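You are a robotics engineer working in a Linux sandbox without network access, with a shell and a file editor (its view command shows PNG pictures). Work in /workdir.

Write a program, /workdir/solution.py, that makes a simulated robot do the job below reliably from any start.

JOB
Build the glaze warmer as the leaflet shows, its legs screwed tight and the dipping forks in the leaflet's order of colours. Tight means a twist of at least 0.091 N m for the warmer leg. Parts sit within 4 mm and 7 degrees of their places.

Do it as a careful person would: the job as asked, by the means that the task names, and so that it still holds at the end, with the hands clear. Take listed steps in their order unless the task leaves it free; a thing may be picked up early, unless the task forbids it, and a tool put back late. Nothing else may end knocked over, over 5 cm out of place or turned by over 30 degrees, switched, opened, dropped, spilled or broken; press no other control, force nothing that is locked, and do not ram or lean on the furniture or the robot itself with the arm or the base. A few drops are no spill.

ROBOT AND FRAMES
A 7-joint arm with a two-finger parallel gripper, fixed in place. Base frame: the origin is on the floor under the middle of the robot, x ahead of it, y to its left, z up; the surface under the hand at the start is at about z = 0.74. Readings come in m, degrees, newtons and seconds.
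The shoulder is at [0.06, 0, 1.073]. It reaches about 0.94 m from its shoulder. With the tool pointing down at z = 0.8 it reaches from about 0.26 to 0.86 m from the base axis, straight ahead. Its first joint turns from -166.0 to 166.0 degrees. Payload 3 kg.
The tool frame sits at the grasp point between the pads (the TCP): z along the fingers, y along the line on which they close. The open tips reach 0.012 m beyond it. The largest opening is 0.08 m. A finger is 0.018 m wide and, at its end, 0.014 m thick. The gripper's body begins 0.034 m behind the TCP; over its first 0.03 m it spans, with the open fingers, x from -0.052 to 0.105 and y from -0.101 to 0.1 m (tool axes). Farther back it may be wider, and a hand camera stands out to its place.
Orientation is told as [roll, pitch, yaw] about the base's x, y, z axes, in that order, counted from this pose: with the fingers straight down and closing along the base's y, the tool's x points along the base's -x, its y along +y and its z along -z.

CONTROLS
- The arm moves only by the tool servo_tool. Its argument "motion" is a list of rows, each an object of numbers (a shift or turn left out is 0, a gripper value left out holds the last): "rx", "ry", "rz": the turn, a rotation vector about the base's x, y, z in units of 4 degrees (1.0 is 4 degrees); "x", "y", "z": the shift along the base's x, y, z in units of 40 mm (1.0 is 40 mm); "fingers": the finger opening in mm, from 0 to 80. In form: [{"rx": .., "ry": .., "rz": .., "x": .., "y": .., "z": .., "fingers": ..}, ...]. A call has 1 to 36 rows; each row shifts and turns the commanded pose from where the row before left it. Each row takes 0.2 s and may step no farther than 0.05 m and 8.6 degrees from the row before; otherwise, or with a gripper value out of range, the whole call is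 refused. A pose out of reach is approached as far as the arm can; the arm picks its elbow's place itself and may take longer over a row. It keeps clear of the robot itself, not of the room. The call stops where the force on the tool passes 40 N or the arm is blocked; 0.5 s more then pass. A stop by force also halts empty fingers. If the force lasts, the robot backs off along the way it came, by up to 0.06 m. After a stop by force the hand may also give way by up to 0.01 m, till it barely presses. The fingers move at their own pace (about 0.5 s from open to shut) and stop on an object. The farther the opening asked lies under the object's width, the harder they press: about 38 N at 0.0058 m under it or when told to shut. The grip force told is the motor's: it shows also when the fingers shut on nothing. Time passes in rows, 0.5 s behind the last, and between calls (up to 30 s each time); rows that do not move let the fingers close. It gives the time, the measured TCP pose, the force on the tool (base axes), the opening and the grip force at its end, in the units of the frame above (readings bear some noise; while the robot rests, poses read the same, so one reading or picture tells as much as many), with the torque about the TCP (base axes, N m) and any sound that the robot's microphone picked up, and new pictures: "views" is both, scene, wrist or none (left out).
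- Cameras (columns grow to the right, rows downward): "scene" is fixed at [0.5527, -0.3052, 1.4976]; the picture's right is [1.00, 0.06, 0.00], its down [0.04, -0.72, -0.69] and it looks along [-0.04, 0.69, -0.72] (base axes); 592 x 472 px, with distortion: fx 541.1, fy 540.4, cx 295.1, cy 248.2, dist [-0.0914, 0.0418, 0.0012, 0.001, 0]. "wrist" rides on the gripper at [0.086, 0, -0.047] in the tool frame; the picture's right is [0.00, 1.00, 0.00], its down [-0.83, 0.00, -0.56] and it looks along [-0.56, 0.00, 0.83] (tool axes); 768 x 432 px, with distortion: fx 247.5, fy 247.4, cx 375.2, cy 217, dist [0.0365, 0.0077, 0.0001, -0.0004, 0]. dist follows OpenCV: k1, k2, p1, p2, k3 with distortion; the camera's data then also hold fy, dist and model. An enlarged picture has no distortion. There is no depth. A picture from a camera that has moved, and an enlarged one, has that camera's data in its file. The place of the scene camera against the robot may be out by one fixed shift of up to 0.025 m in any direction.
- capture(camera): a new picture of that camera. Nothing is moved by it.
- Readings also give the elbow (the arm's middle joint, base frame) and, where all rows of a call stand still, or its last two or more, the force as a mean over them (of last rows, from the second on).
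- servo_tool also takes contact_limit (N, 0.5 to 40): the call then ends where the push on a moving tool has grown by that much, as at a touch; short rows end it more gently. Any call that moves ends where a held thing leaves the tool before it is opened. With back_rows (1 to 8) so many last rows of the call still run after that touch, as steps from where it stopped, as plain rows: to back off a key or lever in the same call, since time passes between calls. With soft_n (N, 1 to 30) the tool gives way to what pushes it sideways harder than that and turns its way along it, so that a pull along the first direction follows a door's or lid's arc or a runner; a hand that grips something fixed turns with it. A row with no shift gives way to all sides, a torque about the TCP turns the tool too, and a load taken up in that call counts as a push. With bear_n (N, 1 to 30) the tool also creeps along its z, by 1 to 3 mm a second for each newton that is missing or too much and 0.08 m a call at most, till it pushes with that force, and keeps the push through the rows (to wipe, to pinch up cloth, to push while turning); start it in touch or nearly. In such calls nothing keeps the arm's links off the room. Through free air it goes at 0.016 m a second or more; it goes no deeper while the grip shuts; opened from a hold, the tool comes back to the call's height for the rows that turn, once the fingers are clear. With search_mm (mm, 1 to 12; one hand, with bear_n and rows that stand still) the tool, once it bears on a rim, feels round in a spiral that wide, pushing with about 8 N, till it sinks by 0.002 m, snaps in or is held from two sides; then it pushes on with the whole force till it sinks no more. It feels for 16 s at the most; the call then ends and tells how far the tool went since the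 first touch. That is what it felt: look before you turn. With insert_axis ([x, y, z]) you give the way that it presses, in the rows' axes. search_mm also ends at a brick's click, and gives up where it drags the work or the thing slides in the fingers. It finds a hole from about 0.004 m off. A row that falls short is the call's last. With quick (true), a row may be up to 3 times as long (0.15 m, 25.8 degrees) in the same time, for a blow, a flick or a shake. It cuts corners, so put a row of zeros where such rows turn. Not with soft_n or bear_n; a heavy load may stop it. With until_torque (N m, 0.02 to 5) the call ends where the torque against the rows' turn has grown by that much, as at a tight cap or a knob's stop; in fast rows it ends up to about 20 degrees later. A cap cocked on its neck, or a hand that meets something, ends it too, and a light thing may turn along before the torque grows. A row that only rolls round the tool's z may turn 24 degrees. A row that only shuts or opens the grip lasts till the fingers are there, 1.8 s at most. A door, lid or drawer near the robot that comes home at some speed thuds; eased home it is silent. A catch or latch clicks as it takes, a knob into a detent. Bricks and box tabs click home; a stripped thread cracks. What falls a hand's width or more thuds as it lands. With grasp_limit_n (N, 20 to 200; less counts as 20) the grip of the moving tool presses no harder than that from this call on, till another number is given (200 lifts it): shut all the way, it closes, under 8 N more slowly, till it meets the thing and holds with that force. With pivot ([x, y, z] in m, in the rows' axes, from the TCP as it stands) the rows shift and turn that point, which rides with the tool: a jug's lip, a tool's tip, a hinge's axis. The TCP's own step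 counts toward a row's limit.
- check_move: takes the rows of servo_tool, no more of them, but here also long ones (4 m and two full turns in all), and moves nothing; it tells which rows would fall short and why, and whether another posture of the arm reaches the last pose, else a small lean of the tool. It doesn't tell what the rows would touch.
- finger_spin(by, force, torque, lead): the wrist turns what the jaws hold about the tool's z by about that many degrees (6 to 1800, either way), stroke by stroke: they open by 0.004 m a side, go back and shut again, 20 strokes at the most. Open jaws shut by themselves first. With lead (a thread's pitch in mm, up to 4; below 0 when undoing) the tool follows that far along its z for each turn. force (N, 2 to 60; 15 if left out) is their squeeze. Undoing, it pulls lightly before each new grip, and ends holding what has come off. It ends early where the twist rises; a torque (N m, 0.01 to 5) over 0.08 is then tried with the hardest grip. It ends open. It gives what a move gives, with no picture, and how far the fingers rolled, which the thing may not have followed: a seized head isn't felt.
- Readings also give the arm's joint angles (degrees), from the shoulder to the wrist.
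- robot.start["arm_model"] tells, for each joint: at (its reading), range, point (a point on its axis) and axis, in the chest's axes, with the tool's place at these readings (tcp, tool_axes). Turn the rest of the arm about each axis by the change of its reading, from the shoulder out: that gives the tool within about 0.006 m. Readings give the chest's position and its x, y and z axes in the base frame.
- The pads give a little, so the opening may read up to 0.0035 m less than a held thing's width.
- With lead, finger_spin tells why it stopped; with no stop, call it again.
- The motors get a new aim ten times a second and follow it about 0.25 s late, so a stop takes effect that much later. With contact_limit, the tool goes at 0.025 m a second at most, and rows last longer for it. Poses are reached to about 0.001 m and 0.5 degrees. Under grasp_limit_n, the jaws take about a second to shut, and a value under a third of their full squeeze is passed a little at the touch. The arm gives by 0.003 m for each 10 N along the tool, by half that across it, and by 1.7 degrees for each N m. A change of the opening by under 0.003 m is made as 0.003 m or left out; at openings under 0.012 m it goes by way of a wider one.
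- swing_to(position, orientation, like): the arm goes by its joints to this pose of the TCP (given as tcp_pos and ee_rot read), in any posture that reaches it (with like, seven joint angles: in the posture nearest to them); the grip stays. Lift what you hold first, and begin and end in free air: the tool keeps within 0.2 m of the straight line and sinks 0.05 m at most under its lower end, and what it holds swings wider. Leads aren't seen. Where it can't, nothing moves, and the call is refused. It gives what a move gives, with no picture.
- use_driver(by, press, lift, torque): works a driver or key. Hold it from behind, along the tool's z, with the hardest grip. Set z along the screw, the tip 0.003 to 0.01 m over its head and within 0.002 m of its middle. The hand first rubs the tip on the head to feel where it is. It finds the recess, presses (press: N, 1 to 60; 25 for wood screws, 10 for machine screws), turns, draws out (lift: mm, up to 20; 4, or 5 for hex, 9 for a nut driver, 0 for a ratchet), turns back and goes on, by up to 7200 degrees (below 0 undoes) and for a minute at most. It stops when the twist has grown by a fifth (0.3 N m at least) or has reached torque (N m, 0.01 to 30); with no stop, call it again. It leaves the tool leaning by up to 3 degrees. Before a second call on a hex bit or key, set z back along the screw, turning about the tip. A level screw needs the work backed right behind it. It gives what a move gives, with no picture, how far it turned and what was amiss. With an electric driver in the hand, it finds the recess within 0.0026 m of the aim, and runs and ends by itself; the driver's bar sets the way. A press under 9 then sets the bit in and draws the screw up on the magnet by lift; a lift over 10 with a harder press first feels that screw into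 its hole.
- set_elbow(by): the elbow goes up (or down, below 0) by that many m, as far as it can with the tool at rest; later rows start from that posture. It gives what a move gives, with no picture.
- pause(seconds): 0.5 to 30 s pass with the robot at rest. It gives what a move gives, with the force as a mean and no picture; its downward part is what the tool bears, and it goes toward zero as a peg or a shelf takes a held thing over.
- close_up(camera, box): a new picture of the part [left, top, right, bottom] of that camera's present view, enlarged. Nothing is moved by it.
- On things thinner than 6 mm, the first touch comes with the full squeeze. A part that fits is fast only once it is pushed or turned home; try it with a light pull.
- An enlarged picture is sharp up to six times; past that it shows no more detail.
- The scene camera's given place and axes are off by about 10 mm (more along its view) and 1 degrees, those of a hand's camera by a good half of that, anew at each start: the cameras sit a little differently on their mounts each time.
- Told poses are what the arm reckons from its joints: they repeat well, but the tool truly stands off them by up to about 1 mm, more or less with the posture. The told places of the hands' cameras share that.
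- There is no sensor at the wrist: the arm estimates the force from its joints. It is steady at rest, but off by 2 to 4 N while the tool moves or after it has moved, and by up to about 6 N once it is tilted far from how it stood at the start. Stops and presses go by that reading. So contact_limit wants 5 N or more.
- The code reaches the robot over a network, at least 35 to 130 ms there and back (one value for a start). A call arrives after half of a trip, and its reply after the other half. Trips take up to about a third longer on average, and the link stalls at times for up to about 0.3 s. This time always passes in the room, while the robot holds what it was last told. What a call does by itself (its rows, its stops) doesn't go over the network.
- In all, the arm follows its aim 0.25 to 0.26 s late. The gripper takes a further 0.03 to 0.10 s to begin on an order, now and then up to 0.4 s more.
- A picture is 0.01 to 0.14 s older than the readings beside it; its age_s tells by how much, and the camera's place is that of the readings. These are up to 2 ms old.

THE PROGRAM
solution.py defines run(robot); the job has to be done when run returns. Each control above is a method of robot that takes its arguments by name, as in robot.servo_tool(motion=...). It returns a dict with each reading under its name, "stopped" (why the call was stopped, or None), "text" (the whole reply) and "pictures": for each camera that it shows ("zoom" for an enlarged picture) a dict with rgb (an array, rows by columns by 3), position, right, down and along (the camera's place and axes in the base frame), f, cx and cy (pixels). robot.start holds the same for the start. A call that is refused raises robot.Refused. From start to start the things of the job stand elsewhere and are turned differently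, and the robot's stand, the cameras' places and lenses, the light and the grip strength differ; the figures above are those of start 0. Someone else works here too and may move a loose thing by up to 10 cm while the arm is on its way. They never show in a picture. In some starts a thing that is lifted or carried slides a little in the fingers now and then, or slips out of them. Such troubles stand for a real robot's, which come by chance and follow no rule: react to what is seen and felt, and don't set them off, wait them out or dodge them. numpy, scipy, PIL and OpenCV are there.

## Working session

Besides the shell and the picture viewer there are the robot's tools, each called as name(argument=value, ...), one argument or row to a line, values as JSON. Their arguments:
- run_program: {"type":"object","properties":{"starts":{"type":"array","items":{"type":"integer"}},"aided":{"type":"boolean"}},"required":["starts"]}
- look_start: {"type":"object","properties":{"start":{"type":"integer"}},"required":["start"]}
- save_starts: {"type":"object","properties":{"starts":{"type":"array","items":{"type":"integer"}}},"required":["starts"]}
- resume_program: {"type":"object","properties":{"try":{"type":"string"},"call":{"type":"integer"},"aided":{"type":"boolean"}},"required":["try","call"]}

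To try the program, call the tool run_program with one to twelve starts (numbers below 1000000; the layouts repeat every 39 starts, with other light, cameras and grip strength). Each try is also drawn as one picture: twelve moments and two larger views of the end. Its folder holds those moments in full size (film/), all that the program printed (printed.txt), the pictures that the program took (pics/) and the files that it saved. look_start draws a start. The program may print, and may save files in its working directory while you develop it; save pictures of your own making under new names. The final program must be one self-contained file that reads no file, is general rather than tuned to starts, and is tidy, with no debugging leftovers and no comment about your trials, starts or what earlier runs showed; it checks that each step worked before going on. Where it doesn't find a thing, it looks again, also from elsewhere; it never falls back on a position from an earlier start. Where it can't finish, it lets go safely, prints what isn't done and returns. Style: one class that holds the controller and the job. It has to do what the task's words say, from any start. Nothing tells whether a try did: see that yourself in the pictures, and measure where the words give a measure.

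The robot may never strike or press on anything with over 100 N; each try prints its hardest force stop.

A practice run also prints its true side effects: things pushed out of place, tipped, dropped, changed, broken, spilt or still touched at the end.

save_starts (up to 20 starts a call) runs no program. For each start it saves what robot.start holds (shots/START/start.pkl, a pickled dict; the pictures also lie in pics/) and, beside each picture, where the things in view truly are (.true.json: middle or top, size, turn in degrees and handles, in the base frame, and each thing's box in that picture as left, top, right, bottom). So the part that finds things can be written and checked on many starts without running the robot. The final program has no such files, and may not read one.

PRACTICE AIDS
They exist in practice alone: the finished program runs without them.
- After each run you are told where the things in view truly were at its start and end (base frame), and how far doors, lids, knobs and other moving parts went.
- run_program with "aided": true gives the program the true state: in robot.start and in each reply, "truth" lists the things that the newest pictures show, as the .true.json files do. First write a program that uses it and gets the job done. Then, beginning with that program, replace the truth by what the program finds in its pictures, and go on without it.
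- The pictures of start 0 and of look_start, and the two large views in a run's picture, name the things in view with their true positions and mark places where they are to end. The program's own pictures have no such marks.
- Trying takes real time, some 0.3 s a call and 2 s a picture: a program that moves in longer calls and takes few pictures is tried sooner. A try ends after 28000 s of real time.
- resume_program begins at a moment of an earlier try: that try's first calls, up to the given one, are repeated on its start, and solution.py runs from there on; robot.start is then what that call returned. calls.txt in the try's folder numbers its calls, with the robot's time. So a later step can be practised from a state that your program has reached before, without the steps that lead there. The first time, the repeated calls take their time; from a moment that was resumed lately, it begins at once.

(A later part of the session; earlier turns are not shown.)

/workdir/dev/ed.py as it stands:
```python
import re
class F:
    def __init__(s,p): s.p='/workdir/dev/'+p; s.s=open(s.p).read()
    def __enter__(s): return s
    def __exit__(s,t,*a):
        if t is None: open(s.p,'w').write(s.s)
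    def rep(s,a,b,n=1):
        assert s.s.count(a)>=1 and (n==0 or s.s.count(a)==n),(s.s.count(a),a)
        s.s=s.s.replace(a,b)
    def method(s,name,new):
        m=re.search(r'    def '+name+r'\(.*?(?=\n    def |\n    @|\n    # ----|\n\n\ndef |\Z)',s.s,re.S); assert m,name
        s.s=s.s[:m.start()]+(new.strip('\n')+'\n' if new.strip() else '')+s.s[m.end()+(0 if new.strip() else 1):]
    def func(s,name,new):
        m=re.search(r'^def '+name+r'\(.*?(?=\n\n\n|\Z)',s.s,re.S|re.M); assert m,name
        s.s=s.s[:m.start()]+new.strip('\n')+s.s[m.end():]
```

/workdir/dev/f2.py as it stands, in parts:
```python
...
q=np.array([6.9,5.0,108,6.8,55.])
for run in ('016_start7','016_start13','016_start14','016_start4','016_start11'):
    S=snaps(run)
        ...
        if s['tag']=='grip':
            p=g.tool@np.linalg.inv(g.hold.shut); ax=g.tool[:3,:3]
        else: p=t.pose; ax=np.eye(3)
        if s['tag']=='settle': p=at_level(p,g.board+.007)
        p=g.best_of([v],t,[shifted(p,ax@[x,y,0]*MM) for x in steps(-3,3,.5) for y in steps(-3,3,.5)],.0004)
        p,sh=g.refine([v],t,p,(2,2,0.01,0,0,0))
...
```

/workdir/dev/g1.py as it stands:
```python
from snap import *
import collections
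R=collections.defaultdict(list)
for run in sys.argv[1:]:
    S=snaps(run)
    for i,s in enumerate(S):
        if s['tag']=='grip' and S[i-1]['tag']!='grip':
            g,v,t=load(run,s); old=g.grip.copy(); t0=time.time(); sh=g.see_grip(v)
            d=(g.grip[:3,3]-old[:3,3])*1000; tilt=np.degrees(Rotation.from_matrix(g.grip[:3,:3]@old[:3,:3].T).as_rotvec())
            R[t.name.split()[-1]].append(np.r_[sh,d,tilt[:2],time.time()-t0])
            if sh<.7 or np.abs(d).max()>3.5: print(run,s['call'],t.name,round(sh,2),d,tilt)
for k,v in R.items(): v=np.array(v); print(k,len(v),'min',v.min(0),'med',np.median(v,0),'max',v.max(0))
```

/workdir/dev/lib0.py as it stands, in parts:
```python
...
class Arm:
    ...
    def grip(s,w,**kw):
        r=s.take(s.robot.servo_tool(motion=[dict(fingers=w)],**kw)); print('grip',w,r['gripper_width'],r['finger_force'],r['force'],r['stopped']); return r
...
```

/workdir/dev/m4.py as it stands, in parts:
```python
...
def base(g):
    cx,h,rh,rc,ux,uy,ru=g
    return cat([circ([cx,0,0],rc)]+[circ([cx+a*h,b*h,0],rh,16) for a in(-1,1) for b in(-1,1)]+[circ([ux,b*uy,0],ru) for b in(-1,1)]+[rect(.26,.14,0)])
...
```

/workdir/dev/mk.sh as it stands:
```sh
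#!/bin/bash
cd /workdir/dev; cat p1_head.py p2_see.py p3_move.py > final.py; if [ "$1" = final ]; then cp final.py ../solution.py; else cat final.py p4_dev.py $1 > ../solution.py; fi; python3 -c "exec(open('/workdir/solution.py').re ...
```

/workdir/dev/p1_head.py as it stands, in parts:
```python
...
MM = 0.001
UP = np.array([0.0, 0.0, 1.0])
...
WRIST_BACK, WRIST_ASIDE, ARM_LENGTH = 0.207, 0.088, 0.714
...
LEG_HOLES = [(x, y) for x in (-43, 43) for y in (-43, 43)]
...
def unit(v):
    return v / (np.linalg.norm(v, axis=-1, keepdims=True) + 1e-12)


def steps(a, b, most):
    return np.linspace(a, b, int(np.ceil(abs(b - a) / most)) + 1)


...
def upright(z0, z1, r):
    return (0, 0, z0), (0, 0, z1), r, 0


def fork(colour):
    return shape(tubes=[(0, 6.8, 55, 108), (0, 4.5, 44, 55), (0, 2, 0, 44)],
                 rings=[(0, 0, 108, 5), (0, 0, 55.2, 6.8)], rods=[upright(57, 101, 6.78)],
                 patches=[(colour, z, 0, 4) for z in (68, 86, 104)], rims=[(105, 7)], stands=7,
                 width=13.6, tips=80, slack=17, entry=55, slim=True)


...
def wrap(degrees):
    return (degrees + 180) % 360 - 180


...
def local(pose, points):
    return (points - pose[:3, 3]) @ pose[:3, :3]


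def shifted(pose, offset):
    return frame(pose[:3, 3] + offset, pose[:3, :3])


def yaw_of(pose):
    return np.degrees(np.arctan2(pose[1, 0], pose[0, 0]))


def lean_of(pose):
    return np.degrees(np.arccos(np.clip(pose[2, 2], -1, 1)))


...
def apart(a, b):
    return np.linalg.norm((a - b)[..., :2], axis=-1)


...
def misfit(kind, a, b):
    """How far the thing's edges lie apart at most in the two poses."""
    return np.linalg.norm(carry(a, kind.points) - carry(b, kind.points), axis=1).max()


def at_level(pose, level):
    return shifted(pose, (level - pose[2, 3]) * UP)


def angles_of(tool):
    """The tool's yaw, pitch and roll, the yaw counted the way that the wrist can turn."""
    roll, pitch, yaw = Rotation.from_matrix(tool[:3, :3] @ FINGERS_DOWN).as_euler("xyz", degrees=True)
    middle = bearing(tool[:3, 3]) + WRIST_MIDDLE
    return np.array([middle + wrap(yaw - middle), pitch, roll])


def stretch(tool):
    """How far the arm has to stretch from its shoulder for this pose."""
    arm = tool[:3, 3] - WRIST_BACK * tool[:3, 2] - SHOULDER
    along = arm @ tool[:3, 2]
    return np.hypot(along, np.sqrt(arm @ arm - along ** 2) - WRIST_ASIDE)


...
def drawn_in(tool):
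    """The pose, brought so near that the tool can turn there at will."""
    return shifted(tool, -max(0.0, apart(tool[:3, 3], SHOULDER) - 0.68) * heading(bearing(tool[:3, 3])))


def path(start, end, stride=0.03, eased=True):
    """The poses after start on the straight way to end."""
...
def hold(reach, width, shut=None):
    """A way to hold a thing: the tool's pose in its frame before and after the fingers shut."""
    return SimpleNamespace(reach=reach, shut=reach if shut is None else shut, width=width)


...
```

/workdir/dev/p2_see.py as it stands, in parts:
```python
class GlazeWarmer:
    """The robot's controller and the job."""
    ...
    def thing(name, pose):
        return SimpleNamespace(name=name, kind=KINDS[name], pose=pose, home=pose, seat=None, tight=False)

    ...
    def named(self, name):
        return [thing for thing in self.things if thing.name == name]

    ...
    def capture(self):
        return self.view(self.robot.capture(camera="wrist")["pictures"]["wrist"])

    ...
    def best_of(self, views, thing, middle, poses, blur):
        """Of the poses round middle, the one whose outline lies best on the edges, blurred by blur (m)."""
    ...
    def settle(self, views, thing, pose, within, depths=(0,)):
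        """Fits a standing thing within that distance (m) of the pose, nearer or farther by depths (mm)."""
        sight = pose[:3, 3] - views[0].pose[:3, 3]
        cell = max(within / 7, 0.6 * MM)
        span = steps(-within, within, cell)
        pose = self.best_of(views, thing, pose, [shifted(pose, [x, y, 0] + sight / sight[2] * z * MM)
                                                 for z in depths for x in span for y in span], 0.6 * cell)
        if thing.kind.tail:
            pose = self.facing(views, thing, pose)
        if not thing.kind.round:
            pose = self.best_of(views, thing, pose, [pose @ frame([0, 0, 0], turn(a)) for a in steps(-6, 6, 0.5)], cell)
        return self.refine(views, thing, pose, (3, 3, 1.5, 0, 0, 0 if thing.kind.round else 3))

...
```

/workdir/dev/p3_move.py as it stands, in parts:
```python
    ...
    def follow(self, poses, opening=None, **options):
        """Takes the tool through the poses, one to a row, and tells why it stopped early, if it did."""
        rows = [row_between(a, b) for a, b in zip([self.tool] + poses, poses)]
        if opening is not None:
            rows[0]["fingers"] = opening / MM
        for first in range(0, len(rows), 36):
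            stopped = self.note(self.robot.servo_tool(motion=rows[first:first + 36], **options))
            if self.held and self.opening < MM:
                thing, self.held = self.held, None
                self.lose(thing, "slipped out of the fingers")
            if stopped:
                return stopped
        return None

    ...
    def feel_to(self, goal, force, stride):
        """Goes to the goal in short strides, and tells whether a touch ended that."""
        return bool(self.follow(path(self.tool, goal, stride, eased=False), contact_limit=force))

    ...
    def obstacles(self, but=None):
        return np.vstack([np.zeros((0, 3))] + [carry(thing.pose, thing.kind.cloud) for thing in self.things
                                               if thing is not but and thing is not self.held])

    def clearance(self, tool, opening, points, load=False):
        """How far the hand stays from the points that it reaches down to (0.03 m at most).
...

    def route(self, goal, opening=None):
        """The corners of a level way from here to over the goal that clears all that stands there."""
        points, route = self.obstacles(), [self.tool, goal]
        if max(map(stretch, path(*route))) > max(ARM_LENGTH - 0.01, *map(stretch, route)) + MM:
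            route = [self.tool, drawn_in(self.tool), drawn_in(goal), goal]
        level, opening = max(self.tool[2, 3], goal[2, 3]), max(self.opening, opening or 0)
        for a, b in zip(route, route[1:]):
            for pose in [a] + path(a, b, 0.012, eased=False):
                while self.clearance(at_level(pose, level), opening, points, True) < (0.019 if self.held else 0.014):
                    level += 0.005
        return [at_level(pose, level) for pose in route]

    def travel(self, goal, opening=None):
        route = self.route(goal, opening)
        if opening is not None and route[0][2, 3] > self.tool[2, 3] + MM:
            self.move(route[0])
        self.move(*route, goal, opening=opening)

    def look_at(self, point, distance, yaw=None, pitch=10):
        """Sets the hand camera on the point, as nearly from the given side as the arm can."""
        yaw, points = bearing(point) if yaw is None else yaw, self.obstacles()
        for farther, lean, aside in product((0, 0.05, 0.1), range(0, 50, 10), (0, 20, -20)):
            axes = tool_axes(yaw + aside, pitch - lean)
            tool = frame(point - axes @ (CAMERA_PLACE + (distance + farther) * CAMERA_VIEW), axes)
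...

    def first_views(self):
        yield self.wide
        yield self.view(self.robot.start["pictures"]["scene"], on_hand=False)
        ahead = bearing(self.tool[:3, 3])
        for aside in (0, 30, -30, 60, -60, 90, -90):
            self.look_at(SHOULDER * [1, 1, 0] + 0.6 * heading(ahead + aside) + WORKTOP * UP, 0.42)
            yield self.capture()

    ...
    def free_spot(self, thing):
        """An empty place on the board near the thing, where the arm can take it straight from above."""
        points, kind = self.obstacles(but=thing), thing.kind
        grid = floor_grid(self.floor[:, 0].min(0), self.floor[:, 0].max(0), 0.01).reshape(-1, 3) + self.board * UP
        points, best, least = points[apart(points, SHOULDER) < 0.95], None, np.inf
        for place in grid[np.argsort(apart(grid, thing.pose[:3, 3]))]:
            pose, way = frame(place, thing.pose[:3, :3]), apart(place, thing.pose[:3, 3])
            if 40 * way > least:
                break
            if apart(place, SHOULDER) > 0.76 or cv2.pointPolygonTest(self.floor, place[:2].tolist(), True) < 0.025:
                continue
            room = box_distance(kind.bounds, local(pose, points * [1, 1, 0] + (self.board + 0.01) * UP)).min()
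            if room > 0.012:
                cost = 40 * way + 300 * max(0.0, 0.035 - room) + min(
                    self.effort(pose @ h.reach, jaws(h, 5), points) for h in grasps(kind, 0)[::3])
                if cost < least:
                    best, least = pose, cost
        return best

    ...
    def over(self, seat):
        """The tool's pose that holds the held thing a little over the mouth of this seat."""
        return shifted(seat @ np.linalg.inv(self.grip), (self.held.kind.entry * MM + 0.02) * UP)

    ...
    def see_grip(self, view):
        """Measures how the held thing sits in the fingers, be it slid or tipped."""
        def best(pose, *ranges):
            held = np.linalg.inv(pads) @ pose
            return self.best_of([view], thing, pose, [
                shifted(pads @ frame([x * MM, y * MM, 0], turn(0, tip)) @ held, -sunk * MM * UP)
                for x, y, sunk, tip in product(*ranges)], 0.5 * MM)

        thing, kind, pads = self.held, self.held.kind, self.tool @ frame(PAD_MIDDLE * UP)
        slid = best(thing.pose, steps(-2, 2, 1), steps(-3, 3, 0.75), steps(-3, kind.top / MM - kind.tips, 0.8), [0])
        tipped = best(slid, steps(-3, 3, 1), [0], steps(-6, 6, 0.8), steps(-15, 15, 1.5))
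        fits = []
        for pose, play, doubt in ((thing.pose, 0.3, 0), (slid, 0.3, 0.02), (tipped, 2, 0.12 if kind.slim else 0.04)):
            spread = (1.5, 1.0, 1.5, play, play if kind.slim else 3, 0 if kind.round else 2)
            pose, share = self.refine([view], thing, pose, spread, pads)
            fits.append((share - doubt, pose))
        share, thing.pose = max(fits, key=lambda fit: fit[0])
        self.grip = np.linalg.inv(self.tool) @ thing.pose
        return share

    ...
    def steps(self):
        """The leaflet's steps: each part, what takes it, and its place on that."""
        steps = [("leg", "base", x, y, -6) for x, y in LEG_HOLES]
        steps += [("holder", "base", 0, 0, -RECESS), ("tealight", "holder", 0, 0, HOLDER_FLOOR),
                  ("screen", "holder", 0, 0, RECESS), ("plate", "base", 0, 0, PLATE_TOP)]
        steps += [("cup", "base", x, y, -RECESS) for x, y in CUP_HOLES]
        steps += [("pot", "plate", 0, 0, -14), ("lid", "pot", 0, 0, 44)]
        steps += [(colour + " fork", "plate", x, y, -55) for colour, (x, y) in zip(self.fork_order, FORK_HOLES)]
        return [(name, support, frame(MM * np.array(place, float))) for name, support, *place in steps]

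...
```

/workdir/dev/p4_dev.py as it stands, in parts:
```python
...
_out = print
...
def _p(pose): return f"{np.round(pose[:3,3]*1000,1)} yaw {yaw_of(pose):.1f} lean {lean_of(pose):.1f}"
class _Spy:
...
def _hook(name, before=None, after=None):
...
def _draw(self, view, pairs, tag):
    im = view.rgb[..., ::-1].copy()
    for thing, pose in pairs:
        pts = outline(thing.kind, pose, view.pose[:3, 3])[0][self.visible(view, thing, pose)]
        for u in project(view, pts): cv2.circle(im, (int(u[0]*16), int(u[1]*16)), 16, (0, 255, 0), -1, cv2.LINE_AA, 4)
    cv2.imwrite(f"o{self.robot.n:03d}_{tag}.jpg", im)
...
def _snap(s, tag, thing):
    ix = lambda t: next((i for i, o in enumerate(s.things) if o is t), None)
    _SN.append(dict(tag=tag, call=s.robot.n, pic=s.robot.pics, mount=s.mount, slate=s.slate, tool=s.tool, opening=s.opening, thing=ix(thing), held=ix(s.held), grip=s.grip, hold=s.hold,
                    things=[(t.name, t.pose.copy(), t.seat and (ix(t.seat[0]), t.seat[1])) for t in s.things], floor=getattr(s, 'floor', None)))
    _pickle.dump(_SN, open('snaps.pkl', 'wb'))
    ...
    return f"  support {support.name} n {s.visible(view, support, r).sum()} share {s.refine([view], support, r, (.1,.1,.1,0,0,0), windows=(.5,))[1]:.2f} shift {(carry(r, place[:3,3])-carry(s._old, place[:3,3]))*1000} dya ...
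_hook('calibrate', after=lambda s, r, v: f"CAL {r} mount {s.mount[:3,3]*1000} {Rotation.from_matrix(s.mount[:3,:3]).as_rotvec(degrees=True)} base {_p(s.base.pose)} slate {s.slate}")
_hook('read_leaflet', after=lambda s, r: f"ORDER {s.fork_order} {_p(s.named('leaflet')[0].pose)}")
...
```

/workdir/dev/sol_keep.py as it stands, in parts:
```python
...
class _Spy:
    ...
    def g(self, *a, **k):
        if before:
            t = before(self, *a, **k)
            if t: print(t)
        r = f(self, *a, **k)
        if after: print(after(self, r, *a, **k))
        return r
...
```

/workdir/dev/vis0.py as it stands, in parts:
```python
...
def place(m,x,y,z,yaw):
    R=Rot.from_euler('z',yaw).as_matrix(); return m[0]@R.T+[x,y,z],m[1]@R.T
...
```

```bash
cd /workdir/dev; python3 - <<'E'
s=open('f2.py').read()
s=s.replace("p=g.tool@np.linalg.inv(g.hold.shut); ax=g.tool[:3,:3]","""L=open(f'/workdir/runs/{run}/log.txt').read().split('FIT '+t.name)[1].split('  took')[0].splitlines()[-2]
            z=float(L.split('-> [')[1].split(']')[0].split()[2])*MM-(g.board+.007); p=g.tool@np.linalg.inv(at_level(g.hold.shut,z)); ax=g.tool[:3,:3]""")
s=s.replace("p=g.best_of([v],t,[","p=g.best_of([v],t,p,[").replace("'016_start11')","'016_start11','016_start8','016_start29')")
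open('f2.py','w').write(s)
E
python3 f2.py | tail -8
```

```text
confirm 0.024254809470592633
[  6.82   5.04 107.16   6.87  53.68] 0.2883426805960163
settle -0.04707345236609175
grip -0.09671368374122086
confirm 0.008302459689857386
[[ 0.    0.   -0.02  0.    0.    0.    0.01  0.    0.    0.    0.    0.    0.01  0.    0.    0.   -0.01  0.   -0.   -0.05  0.    0.    0.01 -0.    0.   -0.01  0.  ]
 [ 0.45  0.34  0.45  0.68  0.56  0.61  0.4   0.73 -0.89 -1.05 -1.07 -0.96 -0.07  0.09 -0.16 -0.45  1.23  1.39  1.85  1.5  -2.19 -1.76 -1.97  1.54  1.24  0.82  0.93]
 [97.13 94.64 96.64 95.64 97.5  96.81 96.51 98.11 96.13 95.14 95.74 97.53 97.48 96.88 97.28 97.18 96.58 93.88 96.89 96.78 96.11 95.5  95.81 96.88 96.28 96.17 96.68]]
```

```bash
cd /workdir/dev; python3 - <<'E'
from ed import F
with F('p1_head.py') as f:
    f.rep("tubes=[(0, 6.8, 55, 108), (0, 4.5, 44, 55), (0, 2, 0, 44)]","tubes=[(0, 6.9, 54, 107.4), (0, 4.5, 44, 54), (0, 2, 0, 44)]")
    f.rep("rings=[(0, 0, 108, 5), (0, 0, 55.2, 6.8)], rods=[upright(57, 101, 6.78)]","rings=[(0, 0, 107.3, 5.05), (0, 0, 54, 6.87)], rods=[upright(56, 101, 6.83)]")
    f.rep("width=13.6","width=13.8")
with F('p2_see.py') as f:
    f.rep("(3, 3, 1.5, 0, 0, 0 if thing.kind.round else 3))","(3, 3, 0.5 if thing.kind.slim else 1.5, 0, 0, 0 if thing.kind.round else 3))")
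with F('p3_move.py') as f:
    f.rep("slid = best(thing.pose, steps(-2, 2, 1), steps(-3, 3, 0.75), steps(-3, kind.top / MM - kind.tips, 0.8), [0])",
          "across = [0] if kind.slim else steps(-2, 2, 1)\n        slid = best(thing.pose, across, steps(-3, 3, 0.75), steps(-4, kind.top / MM - kind.tips, 0.8), [0])")
    f.rep("spread = (1.5, 1.0, 1.5, play, play if kind.slim else 3, 0 if kind.round else 2)","spread = (0.7 if kind.slim else 1.5, 1.0, 1.5, play, play if kind.slim else 3, 0 if kind.round else 2)")
E
./mk.sh final; sed -i 's/np.abs(d).max()>3.5/np.abs(d).max()>4.5/' g1.py; python3 g1.py 016_start{4,7,8,10,11,12,13,14,29,37}
```

```text
1297 ../solution.py
016_start8 286 green fork 0.84 [ 5.06 -1.77 -3.18] [-0.08  1.91 -0.  ]
016_start14 159 tealight 0.93 [-2.06 -1.1   4.91] [ 0.16 -0.3  -0.  ]
leg 40 min [ 0.9  -1.17 -1.41 -1.   -0.83 -0.25  0.15] med [ 1.    0.07  0.46 -0.37  0.24  0.11  0.17] max [1.   1.49 2.12 0.69 0.84 0.29 0.25]
holder 10 min [ 0.96 -0.81 -1.58 -0.27 -0.24 -0.61  0.28] med [ 0.98  0.2   0.39  0.08  0.04 -0.06  0.3 ] max [0.99 1.61 2.01 3.77 0.17 0.4  0.4 ]
tealight 10 min [ 0.93 -2.06 -1.33 -0.77 -0.16 -0.74  0.2 ] med [ 0.98  0.09  0.69 -0.28  0.01  0.03  0.22] max [1.   0.35 2.11 4.91 0.26 0.34 0.27]
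screen 11 min [ 0.94 -0.52 -1.73 -0.31 -0.28 -0.09  0.34] med [0.98 0.46 0.64 0.02 0.1  0.15 0.37] max [1.   1.14 1.84 1.38 0.46 0.49 0.4 ]
plate 10 min [ 0.95 -0.56 -1.25 -0.56 -0.11 -0.34  0.29] med [ 0.97 -0.07  0.55 -0.28  0.15 -0.08  0.36] max [0.99 1.64 1.52 0.31 0.42 0.34 0.43]
cup 20 min [ 0.77 -2.22 -1.42 -0.96 -0.43 -0.52  0.25] med [ 0.94  0.11  0.29 -0.02 -0.02 -0.24  0.27] max [0.99 1.35 1.44 0.76 0.26 0.25 0.33]
pot 13 min [ 0.72 -3.37 -1.33 -0.9  -1.63 -0.84  0.32] med [ 0.85  0.11  0.8   0.14  0.07 -0.04  0.41] max [0.9  2.6  2.94 3.88 0.33 0.41 0.46]
lid 10 min [ 0.95 -1.1  -1.4  -0.66 -0.38 -0.47  0.19] med [ 0.98  0.09  0.19 -0.1   0.11 -0.13  0.21] max [ 1.    2.19  1.9  -0.    0.44  0.09  0.27]
fork 40 min [ 0.79 -0.37 -1.99 -4.43 -0.43  0.1   0.15] med [ 0.96  1.46  0.41 -2.43  0.12  0.3   0.16] max [ 1.    5.06  1.77 -1.7   0.52  1.91  0.22]
```

```bash
cd /workdir/dev; python3 - <<'E'
from ed import F
with F('p3_move.py') as f:
    f.rep("tipped = best(slid, steps(-3, 3, 1), [0]","tipped = best(slid, across, [0]")
s=open('p4_dev.py').read()
a=s.index("_hook('calibrate'"); 
s=s[:a]+'''_EV = []
def _ev(s, t):
    _EV.append(f"#{s.robot.n} {t}"); return '!!' + t
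_hook('calibrate', after=lambda s, r, v: f"CAL {r} mount {s.mount[:3,3]*1000} {Rotation.from_matrix(s.mount[:3,:3]).as_rotvec(degrees=True)} base {_p(s.base.pose)} slate {s.slate}")
_hook('read_leaflet', after=lambda s, r: f"ORDER {s.fork_order} {_p(s.named('leaflet')[0].pose)}")
_hook('note_racks', after=lambda s, r: 'SURVEY ' + '; '.join(f"{t.name} {np.round(t.pose[:2,3]*1000)}" for t in s.things))
_hook('detect', before=lambda s, v, n, c: s.floor is not None and (_snap(s, 'detect', None) or ''), after=lambda s, r, v, n, c: f"  detect {n} {[_p(p) for p in r]}")
_hook('fit', before=lambda s, n, *a: f"FIT {n} real {_time.time()-_T0:.0f}s")
_hook('plan', after=lambda s, r, t, seat, *l: f"  plan {t.name} " + (f"pick {angles_of(t.pose@r[0].reach)} put {angles_of(seat@r[1]@r[0].shut)} w {r[0].width}" if r else 'None'))
_hook('take', before=lambda s, t, g, seat: f"  take {t.name} at {_p(t.pose)}", after=lambda s, r, t, g, seat: f"  took {r}")
_hook('lose', before=lambda s, t, how: _ev(s, f"{t.name} {how} (lift {(t.pose[2,3]-t.home[2,3])*1000:.0f} way {apart(t.pose[:3,3],t.home[:3,3])*1000:.0f})"))
_hook('bring_near', before=lambda s, t: f"!!bring_near {t.name} from {_p(t.pose)}")
_hook('track_base', before=lambda s: f"!!track_base from {_p(s.base.pose)}", after=lambda s, r: f"!!base {_p(s.base.pose)}")
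def _g0(s, v): _snap(s, 'grip', s.held); s._g = s.grip.copy(); return ''
def _g1(s, r, v):
    d = (s.grip[:3,3] - s._g[:3,3]) * 1000; a = np.degrees(Rotation.from_matrix(s.grip[:3,:3] @ s._g[:3,:3].T).as_rotvec()); t = s.held
    if np.abs(d).max() > 3.2 or r < 0.7 or np.abs(a).max() > 2.5:
        _draw(s, v, [(t, t.pose)], 'slid'); print(_ev(s, f"{t.name} slid {np.round(d)} {np.round(a)} sh{r:.2f} lift {(t.pose[2,3]-t.home[2,3])*1000:.0f} way {apart(t.pose[:3,3],t.home[:3,3])*1000:.0f}"))
    return f"  grip share {r:.2f} {s.grip[:3,3]*1000} axis {np.degrees(s.grip[:2,2])}"
_hook('see_grip', before=_g0, after=_g1)
_hook('see_support', before=lambda s, v, sup, pl: setattr(s, '_old', sup.pose) or '', after=_sup)
_hook('line_up', after=lambda s, r, *a: f"  goal {r[:3,3]*1000}")
_refine = GlazeWarmer.refine
def _r(s, views, t, pose, spread, pivot=None, windows=(1.5, 1.0, 0.7, 0.5)):
    r = _refine(s, views, t, pose, spread, pivot, windows)
    if spread[:5] == (2, 2, 1, 2, 2):
        _snap(s, 'confirm', t); print(f"  CONFIRM {t.name} share {r[1]:.2f} off {(r[0][:3,3]-t.pose[:3,3])*1000} lean {lean_of(r[0]):.1f} dyaw {wrap(yaw_of(r[0])-yaw_of(t.pose)):.1f} misfit {misfit(t.kind, r[0], t.pose)*1000:.1f}")
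        if r[1] <= .65 or misfit(t.kind, r[0], t.pose) >= .004: _draw(s, views[0], [(t, r[0])], 'doubt'); _ev(s, f"doubt {t.name} {r[1]:.2f} {misfit(t.kind, r[0], t.pose)*1000:.0f}")
    return r
GlazeWarmer.refine = _r
_settle = GlazeWarmer.settle
def _s(self, views, thing, pose, within, depths=(0,)):
    if any(thing is t for t in self.things) and thing.name != 'base': _snap(self, 'settle', thing)
    r = _settle(self, views, thing, pose, within, depths)
    if any(thing is t for t in self.things) and thing.name != 'base': print(f"  settle {thing.name} share {r[1]:.2f} shift {(r[0][:3,3]-pose[:3,3])*1000}")
    return r
GlazeWarmer.settle = _s
_follow = GlazeWarmer.follow
def _f(s, poses, opening=None, **o):
    if 'search_mm' in o: _ev(s, 'search ' + s.held.name)
    return _follow(s, poses, opening, **o)
GlazeWarmer.follow = _f
_log = print
def print(*a):
    _log(*a)
    if str(a[0]).startswith(('Trying', 'Stopped', 'The hand')): _EV.append(a[0])
_run = run
def run(robot):
    try: _run(_Spy(robot))
    except Exception as e: print(_tb.format_exc()[-1500:]); _out('EXC', repr(e))
    robot.capture(camera='wrist'); robot.capture(camera='scene')
    print(f"END real {_time.time()-_T0:.0f}s"); _out(' | '.join(_EV)[:900]); print('EVENTS', ' | '.join(_EV))
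'''
open('p4_dev.py','w').write(s)
E
./mk.sh
```

```text
1398 ../solution.py
```

run_program(
  starts=[5,9,10,37],
)

```text
start 5: the program ran to its end; ended at 601 s after 234 calls; force stops 0; side effects: none; picture: runs/020_start5/film.png
truly, at the start (base frame, m): warmer base middle [0.465, 0.403, 0.758], turned -38.0 degrees; candle holder middle [0.376, 0.6, 0.759], turned -43.0 degrees; tealight middle [0.319, 0.653, 0.758], turned -43.0 degrees; wind screen middle [0.244, 0.737, 0.766], turned -103.0 degrees; top plate middle [0.409, 0.727, 0.766], turned -43.0 degrees; glaze pot middle [0.77, 0.434, 0.775], turned 132.0 degrees; glaze pot lid middle [0.578, 0.537, 0.765], turned 98.0 degrees; dip cup middle [0.741, 0.313, 0.767], turned -172.0 degrees; dip cup middle [0.857, 0.34, 0.767], turned -134.0 degrees; blue dipping fork middle [0.672, 0.211, 0.811], turned -43.0 degrees; green dipping fork middle [0.607, 0.272, 0.811], turned -43.0 degrees; yellow dipping fork middle [0.705, 0.18, 0.811], turned -43.0 degrees; pink dipping fork middle [0.639, 0.241, 0.811], turned -43.0 degrees; warmer leg middle [0.214, 0.643, 0.798], turned -43.0 degrees; warmer leg middle [0.246, 0.612, 0.798], turned -43.0 degrees; warmer leg middle [0.279, 0.581, 0.798], turned -43.0 degrees
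truly, at the end (base frame, m): warmer base middle [0.465, 0.402, 0.758], turned -38.0 degrees; candle holder middle [0.376, 0.6, 0.759], turned -43.0 degrees; tealight middle [0.33, 0.663, 0.758], turned -56.0 degrees; wind screen middle [0.244, 0.737, 0.766], turned -103.0 degrees; top plate middle [0.409, 0.727, 0.766], turned -43.0 degrees; glaze pot middle [0.77, 0.434, 0.775], turned 132.0 degrees; glaze pot lid middle [0.578, 0.537, 0.765], turned 98.0 degrees; dip cup middle [0.741, 0.313, 0.767], turned -172.0 degrees; dip cup middle [0.858, 0.34, 0.767], turned -134.0 degrees; blue dipping fork middle [0.672, 0.211, 0.811], turned -43.0 degrees; green dipping fork middle [0.607, 0.272, 0.811], turned -43.0 degrees; yellow dipping fork middle [0.705, 0.18, 0.811], turned -43.0 degrees; pink dipping fork middle [0.639, 0.241, 0.811], turned -43.0 degrees; warmer leg middle [0.214, 0.643, 0.798], turned -43.0 degrees; warmer leg middle [0.283, 0.64, 0.758], turned -99.0 degrees; warmer leg middle [0.415, 0.497, 0.799], turned -18.0 degrees
#95 leg slipped out of the fingers (lift 92 way 1) | Trying again, as the leg slipped out of the fingers. | #132 leg is not where it was (lift 0 way 0) | Trying again, as the leg is not where it was. | #153 leg is not where it was (lift 0 way 0) | Trying again, as the leg is not where it was. | #174 leg is not where it was (lift 0 way 0) | Trying again, as the leg is not where it was. | Trying again, as not found: leg. | #230 leg is not where it was (lift 0 way 0) | Stopped, as the leg is not where it was. Not done: leg, leg, holder, tealight, screen, plate, cup, cup, pot, lid, blue fork, green fork, yellow fork, pink fork.

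start 9: the program ran to its end; ended at 999 s after 339 calls; force stops 0; side effects: none; picture: runs/020_start9/film.png
truly, at the start (base frame, m): warmer base middle [0.472, 0.415, 0.758], turned 135.0 degrees; candle holder middle [0.257, 0.753, 0.759], turned -45.0 degrees; tealight middle [0.32, 0.803, 0.758], turned 130.0 degrees; wind screen middle [0.308, 0.684, 0.766], turned -12.0 degrees; top plate middle [0.421, 0.739, 0.766], turned -47.0 degrees; glaze pot middle [0.822, 0.351, 0.775], turned 36.0 degrees; glaze pot lid middle [0.59, 0.583, 0.765], turned 140.0 degrees; dip cup middle [0.675, 0.326, 0.767], turned -47.0 degrees; dip cup middle [0.734, 0.261, 0.767], turned -47.0 degrees; blue dipping fork middle [0.653, 0.208, 0.811], turned -47.0 degrees; green dipping fork middle [0.591, 0.274, 0.811], turned -47.0 degrees; yellow dipping fork middle [0.684, 0.176, 0.811], turned -47.0 degrees; pink dipping fork middle [0.622, 0.241, 0.811], turned -47.0 degrees; warmer leg middle [0.221, 0.667, 0.798], turned -47.0 degrees; warmer leg middle [0.252, 0.634, 0.798], turned -47.0 degrees; warmer leg middle [0.283, 0.601, 0.798], turned -47.0 degrees
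truly, at the end (base frame, m): warmer base middle [0.473, 0.414, 0.758], turned 134.0 degrees; tealight middle [0.32, 0.803, 0.758], turned 130.0 degrees; wind screen middle [0.309, 0.684, 0.766], turned -12.0 degrees; top plate middle [0.421, 0.739, 0.766], turned -47.0 degrees; glaze pot middle [0.822, 0.351, 0.775], turned 36.0 degrees; glaze pot lid middle [0.59, 0.583, 0.765], turned 140.0 degrees; dip cup middle [0.675, 0.326, 0.767], turned -47.0 degrees; dip cup middle [0.735, 0.261, 0.767], turned -47.0 degrees; blue dipping fork middle [0.653, 0.208, 0.811], turned -47.0 degrees; green dipping fork middle [0.592, 0.274, 0.811], turned -47.0 degrees; yellow dipping fork middle [0.684, 0.176, 0.811], turned -47.0 degrees; pink dipping fork middle [0.623, 0.241, 0.811], turned -47.0 degrees; warmer leg middle [0.43, 0.509, 0.772], turned 23.0 degrees; warmer leg middle [0.54, 0.425, 0.774], turned 68.0 degrees; warmer leg middle [0.511, 0.314, 0.799], turned -106.0 degrees; warmer leg middle [0.572, 0.374, 0.799], turned -63.0 degrees
#149 leg slipped out of the fingers (lift 26 way 326) | Trying again, as the leg slipped out of the fingers. | Trying again, as not found: leg. | #222 search leg | #228 search leg | #234 search leg | #238 search leg | Trying again, as the leg did not go into its seat. | #261 search leg | #267 search leg | #271 search leg | #275 search leg | Trying again, as the leg did not go into its seat. | #300 search leg | #306 search leg | #312 search leg | #318 search leg | Trying again, as the leg did not go into its seat. | #320 leg slipped out of the fingers (lift 25 way 201) | #335 leg is not where it was (lift 0 way 0) | Stopped, as the leg is not where it was. Not done: leg, leg, holder, tealight, screen, plate, cup, cup, pot, lid, blue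 fork, green fork, yellow fork, pink fork.

start 10: the program ran to its end; ended at 909 s after 352 calls; force stops 0; side effects: none; picture: runs/020_start10/film.png
truly, at the start (base frame, m): warmer base middle [0.493, 0.325, 0.758], turned -45.0 degrees; candle holder middle [0.377, 0.478, 0.759], turned -45.0 degrees; tealight middle [0.325, 0.513, 0.758], turned 132.0 degrees; wind screen middle [0.306, 0.675, 0.766], turned 58.0 degrees; top plate middle [0.415, 0.603, 0.766], turned -45.0 degrees; glaze pot middle [0.74, 0.284, 0.775], turned -76.0 degrees; glaze pot lid middle [0.617, 0.394, 0.765], turned -179.0 degrees; dip cup middle [0.796, 0.177, 0.767], turned -48.0 degrees; dip cup middle [0.762, 0.092, 0.767], turned -46.0 degrees; blue dipping fork middle [0.66, 0.078, 0.811], turned -45.0 degrees; green dipping fork middle [0.596, 0.142, 0.811], turned -45.0 degrees; yellow dipping fork middle [0.691, 0.046, 0.811], turned -45.0 degrees; pink dipping fork middle [0.628, 0.11, 0.811], turned -45.0 degrees; warmer leg middle [0.217, 0.526, 0.798], turned -45.0 degrees; warmer leg middle [0.248, 0.494, 0.798], turned -45.0 degrees; warmer leg middle [0.28, 0.462, 0.798], turned -45.0 degrees
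truly, at the end (base frame, m): warmer base middle [0.492, 0.325, 0.758], turned -45.0 degrees; wind screen middle [0.455, 0.362, 0.782], turned 3.0 degrees; top plate middle [0.467, 0.349, 0.829], turned -45.0 degrees; glaze pot middle [0.436, 0.381, 0.842], turned -44.0 degrees; glaze pot lid middle [0.454, 0.363, 0.877], turned 57.0 degrees; dip cup middle [0.532, 0.238, 0.776], turned -108.0 degrees; dip cup middle [0.58, 0.285, 0.776], turned -111.0 degrees; blue dipping fork middle [0.478, 0.278, 0.83], turned -1.0 degrees; green dipping fork middle [0.498, 0.297, 0.83], turned -11.0 degrees; yellow dipping fork middle [0.518, 0.316, 0.83], turned -20.0 degrees; pink dipping fork middle [0.538, 0.336, 0.83], turned -10.0 degrees; warmer leg middle [0.514, 0.363, 0.799], turned 6.0 degrees; warmer leg middle [0.454, 0.302, 0.799], turned -23.0 degrees; warmer leg middle [0.393, 0.363, 0.799], turned -10.0 degrees; beech work board middle [0.532, 0.364, 0.745], turned -45.0 degrees; fork block middle [0.644, 0.094, 0.781], turned -45.0 degrees
#156 holder slid [1. 1. 4.] [ 0. -0.  0.] sh0.96 lift 33 way 136

start 37: the program ran to its end; ended at 933 s after 371 calls; force stops 0; side effects: none; picture: runs/020_start37/film.png
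truly, at the start (base frame, m): warmer base middle [0.561, 0.301, 0.758], turned -46.0 degrees; candle holder middle [0.393, 0.505, 0.759], turned 106.0 degrees; tealight middle [0.3, 0.577, 0.758], turned 35.0 degrees; wind screen middle [0.341, 0.641, 0.766], turned -72.0 degrees; top plate middle [0.486, 0.58, 0.766], turned -46.0 degrees; glaze pot middle [0.929, 0.187, 0.775], turned -69.0 degrees; glaze pot lid middle [0.622, 0.465, 0.765], turned 141.0 degrees; dip cup middle [0.701, 0.178, 0.767], turned 16.0 degrees; dip cup middle [0.774, 0.113, 0.767], turned -6.0 degrees; blue dipping fork middle [0.723, 0.052, 0.811], turned -46.0 degrees; green dipping fork middle [0.661, 0.117, 0.811], turned -46.0 degrees; yellow dipping fork middle [0.754, 0.019, 0.811], turned -46.0 degrees; pink dipping fork middle [0.692, 0.084, 0.811], turned -46.0 degrees; warmer leg middle [0.287, 0.506, 0.798], turned -46.0 degrees; warmer leg middle [0.318, 0.474, 0.798], turned -46.0 degrees; warmer leg middle [0.349, 0.441, 0.798], turned -46.0 degrees
truly, at the end (base frame, m): warmer base middle [0.559, 0.299, 0.758], turned -46.0 degrees; top plate middle [0.534, 0.324, 0.829], turned -46.0 degrees; glaze pot middle [0.504, 0.356, 0.842], turned -46.0 degrees; glaze pot lid middle [0.521, 0.337, 0.877], turned 165.0 degrees; dip cup middle [0.597, 0.211, 0.776], turned -80.0 degrees; dip cup middle [0.647, 0.258, 0.776], turned -21.0 degrees; blue dipping fork middle [0.544, 0.252, 0.83], turned 8.0 degrees; green dipping fork middle [0.564, 0.272, 0.83], turned -13.0 degrees; yellow dipping fork middle [0.584, 0.291, 0.83], turned -21.0 degrees; pink dipping fork middle [0.605, 0.31, 0.83], turned -12.0 degrees; warmer leg middle [0.582, 0.338, 0.799], turned 5.0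 degrees; warmer leg middle [0.52, 0.278, 0.799], turned -26.0 degrees; warmer leg middle [0.522, 0.399, 0.799], turned -20.0 degrees; warmer leg middle [0.46, 0.339, 0.799], turned -17.0 degrees; beech work board middle [0.6, 0.339, 0.745], turned -46.0 degrees; fork block middle [0.708, 0.068, 0.781], turned -46.0 degrees
#237 cup slid [-1. -1. -0.] [ 0. -1.  0.] sh0.70 lift 87 way 1
```

```bash
cd /workdir/runs; c() { sed 's/STOP stopped in row \([0-9]*\): the force on the tool changed.*/TOUCH\1/; s/ T\[[^]]*\]//; s/servo_tool/sv/; s/contact_limit/cl/; s/  */ /g' | cut -c1-${1:-230}; }; grep -B7 -A1 '^!!leg slipped' 020_start5/log.txt | c; echo; grep -B9 -A1 '^!!leg slipped' 020_start9/log.txt | c; grep -h -E 'take leg|grip share|^FIT|^!!' 020_start9/log.txt | head -24 | c 120
```

```text
 #90 close_up {'camera': 'wrist', 'box': [258, 161, 490, 292]}
 settle leg share 1.00 shift [-0.05 0.74 -0.08]
 #91 t334 sv 1 {} -> [247.4 612.1 857.9] [0.1, 0.0, 109.7] F[0.4, -1.1, 1.1] w25.4
 #92 t337 sv 12 {'cl': 8} -> [247.2 613.8 811.1] [-0.2, 0.1, 109.9] F[1.2, 0.4, 0.3] w25.4
 #93 t338 sv 1 {} -> [247. 613.8 811.3] [-0.2, 0.0, 109.9] F[0.2, 0.2, 0.2] w15.6
 #94 t339 sv 4 {} -> [247.2 613.3 822.6] [-0.2, 0.1, 109.9] F[-0.1, 0.5, -3.4] w15.6
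 #95 t341 sv 3 {} -> [247.8 613.2 903.1] [-0.2, 0.1, 109.9] F[-0.3, 0.8, -1.3] w0.0 STOP stopped in row 3: the held thing left the tool; the commanded pose is now the measured one
!!leg slipped out of the fingers (lift 92 way 1)
Trying again, as the leg slipped out of the fingers.

 #143 t506 sv 1 {} -> [251.7 635.1 858.7] [0.0, 0.2, 100.4] F[1.2, -1.4, -0.4] w26.4
 #144 t509 sv 13 {'cl': 8} -> [249.8 634.8 810.3] [-0.1, -0.3, 100.0] F[0.0, -0.9, 1.4] w26.4
 #145 t510 sv 1 {} -> [250.1 635. 810.3] [-0.2, -0.3, 100.0] F[0.3, -0.6, 1.3] w15.5
 #146 t511 sv 4 {} -> [250. 634.7 822.5] [-0.1, -0.3, 100.0] F[-1.0, -1.4, -2.6] w15.5
 #147 t512 sv 1 {} -> [249.5 634.5 836.3] [-0.1, -0.3, 100.0] F[-0.2, -0.7, -1.3] w15.5
 #148 close_up {'camera': 'wrist', 'box': [156, 192, 565, 422]}
 grip share 1.00 [ 0.39 0.17 50.78] axis [-0.19 0.41]
 took True
 #149 t516 sv 12 {} -> [511. 437.8 835.8] [0.4, -0.4, 123.9] F[-2.5, -0.7, 0.0] w0.0 STOP stopped in row 12: the held thing left the tool; the commanded pose is now the measured one
!!leg slipped out of the fingers (lift 26 way 326)
Trying again, as the leg slipped out of the fingers.
--
 #317 close_up {'camera': 'wrist', 'box': [133, 152, 607, 419]}
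 grip share 0.98 [-0.26 0.64 52.37] axis [-0.24 -0.06]
 support base n 171 share 0.95 shift [-0.15 0.07 -0.09] dyaw 0.03; held-seat [-0.22 0.15 23.48] lean 0.56
 goal [511.32 436.05 814.42]
 #318 t948 sv 5 {'cl': 7} -> [511.2 436.2 832.3] [0.1, 0.3, 123.8] F[-2.2, -1.6, 1.8] w15.1 TOUCH3
 #319 t965 sv 2 {'bear_n': 8, 'search_mm': 3, 'insert_axis': [0, 0, -1]} -> [509.6 437.4 832.1] [-0.5, 0.4, 122.7] F[-0.1, -4.8, 7.3] w15.1
 TEXT mean force: [-1.19, -1.29, 6.8] | the tool went since the first touch: [-0.0018, 0.0006, -0.0003]
Trying again, as the leg did not go into its seat.
 #320 t967 sv 15 {} -> [377.5 541.5 835.5] [-0.1, -0.2, 104.0] F[-0.1, -2.0, -0.5] w0.0 STOP stopped in row 8: the held thing left the tool; the commanded pose is now the measured one
!!leg slipped out of the fingers (lift 25 way 201)
 #321 t968 sv 1 {} -> [377.6 541.4 835.5] [-0.1, -0.2, 104.0] F[0.4, -2.2, -0.9] w8.0
FIT leg real 53s
 take leg at [312.6 569.3 758.9] yaw 0.0 lean 0.0
 grip share 0.98 [-0.01 0.57 51.84] axis [0.17 0.31]
 grip share 0.98 [-0.17 0.88 52.17] axis [0.16 0.41]
FIT leg real 189s
 take leg at [281.7 602.1 759. ] yaw 0.0 lean 0.0
 grip share 0.98 [-0.25 0.68 51.35] axis [0.14 0.21]
 grip share 0.96 [ 0.74 0.98 51.82] axis [0.14 0.21]
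FIT leg real 293s
 take leg at [251. 635. 758.9] yaw 0.0 lean 0.0
 grip share 1.00 [ 0.39 0.17 50.78] axis [-0.19 0.41]
!!leg slipped out of the fingers (lift 26 way 326)
!!track_base from [509.6 376.5 765.1] yaw 134.5 lean 0.0
!!base [509.6 374.9 765.1] yaw 134.2 lean 0.0
!!track_base from [509.6 374.9 765.1] yaw 134.2 lean 0.0
!!base [509.7 374.7 765.1] yaw 134.2 lean 0.0
 take leg at [220.2 667.9 758.9] yaw 0.0 lean 0.0
 grip share 0.98 [ 0.68 1.06 50.38] axis [0.01 0.05]
 grip share 0.98 [ 0.37 0.37 50.76] axis [-0.01 -0.02]
 grip share 1.00 [ 0.37 0.32 50.45] axis [-0.01 -0.09]
 grip share 1.00 [ 0.61 0.36 50.67] axis [ 0. -0.1]
 grip share 1.00 [ 0.37 0.33 50.61] axis [ 0.06 -0.14]
 grip share 1.00 [ 0.51 0.56 50.26] axis [ 0.05 -0.15]
 grip share 0.98 [ 0.61 0.58 50.39] axis [-0.03 -0.19]
```

View /workdir/runs/020_start9/film.png

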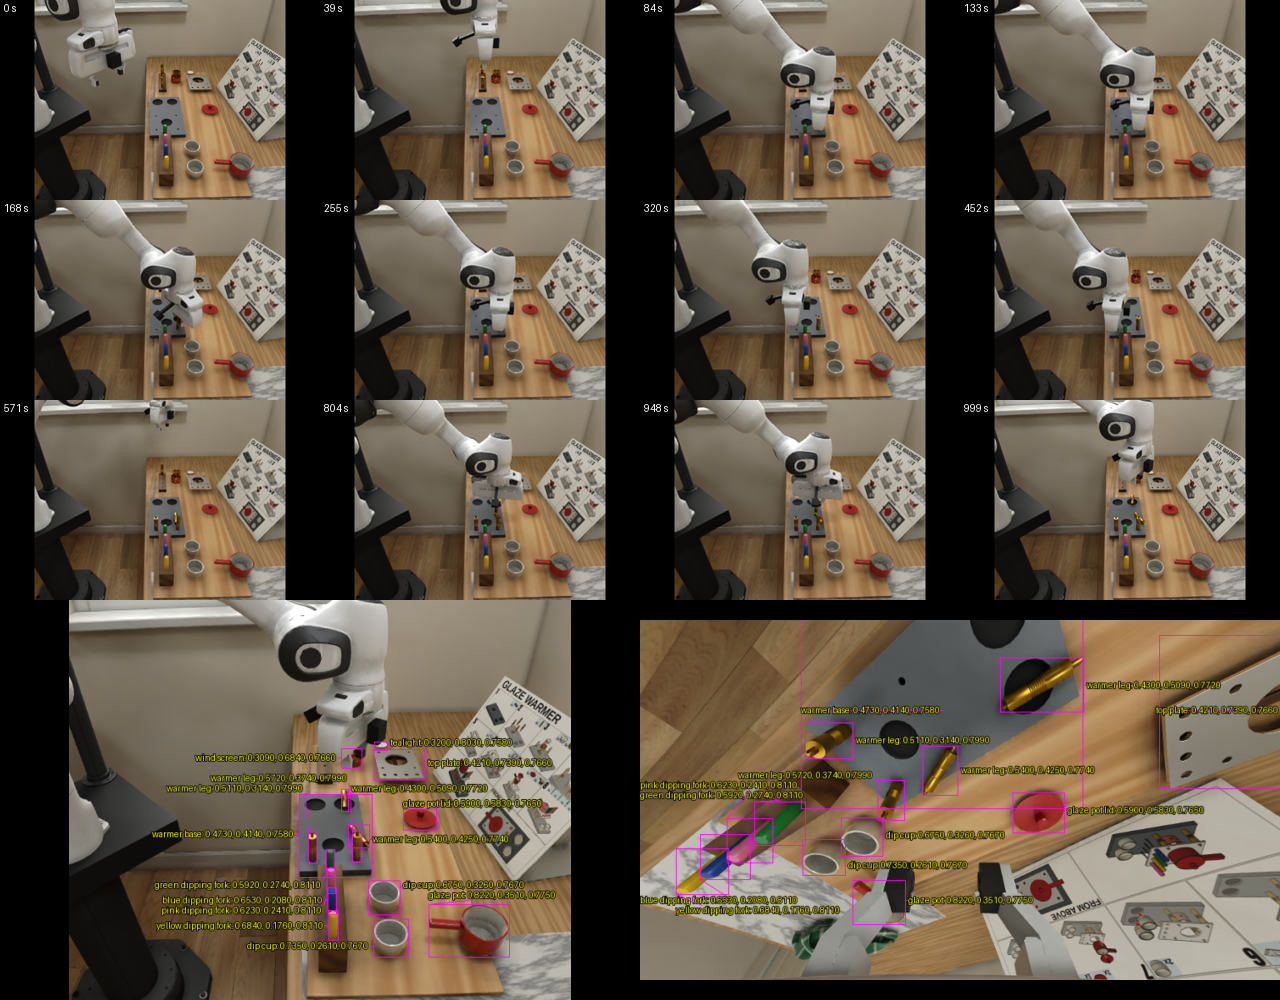

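```bash
cd /workdir/dev; python3 - <<'E'
from ed import F
with F('p3_move.py') as f:
    f.method('route','''    def route(self, goal, opening=None):
        """The corners of a level way to over the goal that clears all in its path; a load is kept low."""
        points, opening = self.obstacles(), max(self.opening, opening or 0)
        ways, straight = [[self.tool, goal]], path(self.tool, goal, 0.012, eased=False)
        if max(map(stretch, straight)) > max(ARM_LENGTH - 0.01, stretch(self.tool), stretch(goal)) + MM:
            ways = [[self.tool, drawn_in(self.tool), drawn_in(goal), goal]]
        elif self.held:
            side = np.cross(UP, unit(goal[:3, 3] - self.tool[:3, 3]))
            bends = [shifted(straight[int(share * len(straight))], aside * side)
                     for aside in (0.035, -0.035, 0.07, -0.07, 0.11, -0.11) for share in (0.3, 0.55, 0.8)]
            ways += [[self.tool, bend, goal] for bend in bends
                     if self.on_board(bend[:3, 3]) and stretch(bend) < ARM_LENGTH - 0.02]
        best, least = None, np.inf
        for way in ways:
            level = max(self.tool[2, 3], goal[2, 3])
            detour = 0.15 * sum(apart(a[:3, 3], b[:3, 3]) for a, b in zip(way, way[1:])) + 0.004 * len(way)
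            for pose in way[:1] + [pose for a, b in zip(way, way[1:]) for pose in path(a, b, 0.012, eased=False)]:
                while level + detour < least and self.clearance(at_level(pose, level), opening, points, True) < 0.015:
                    level += 0.005
            if level + detour < least:
                best, least = [at_level(pose, level) for pose in way], level + detour
        return best
''')
    f.rep('''    def first_views(self):''','''    def on_board(self, place):
        return cv2.pointPolygonTest(self.floor, place[:2].tolist(), True) > 0.025

    def first_views(self):''')
    f.rep("cv2.pointPolygonTest(self.floor, place[:2].tolist(), True) < 0.025:","not self.on_board(place):")
    f.rep('''        steps = [("leg", "base", x, y, -6) for x, y in LEG_HOLES]
''','''        rack = local(self.base.pose, self.named("leg rack")[0].pose[:3, 3])[:2] / MM
        steps = [("leg", "base", x, y, -6) for x, y in sorted(LEG_HOLES, key=lambda hole: -apart(hole, rack))]
''')
    f.rep("(self.held.kind.entry * MM + 0.02) * UP","(self.held.kind.entry * MM + 0.016) * UP")
E
./mk.sh
```

```text
1413 ../solution.py
```

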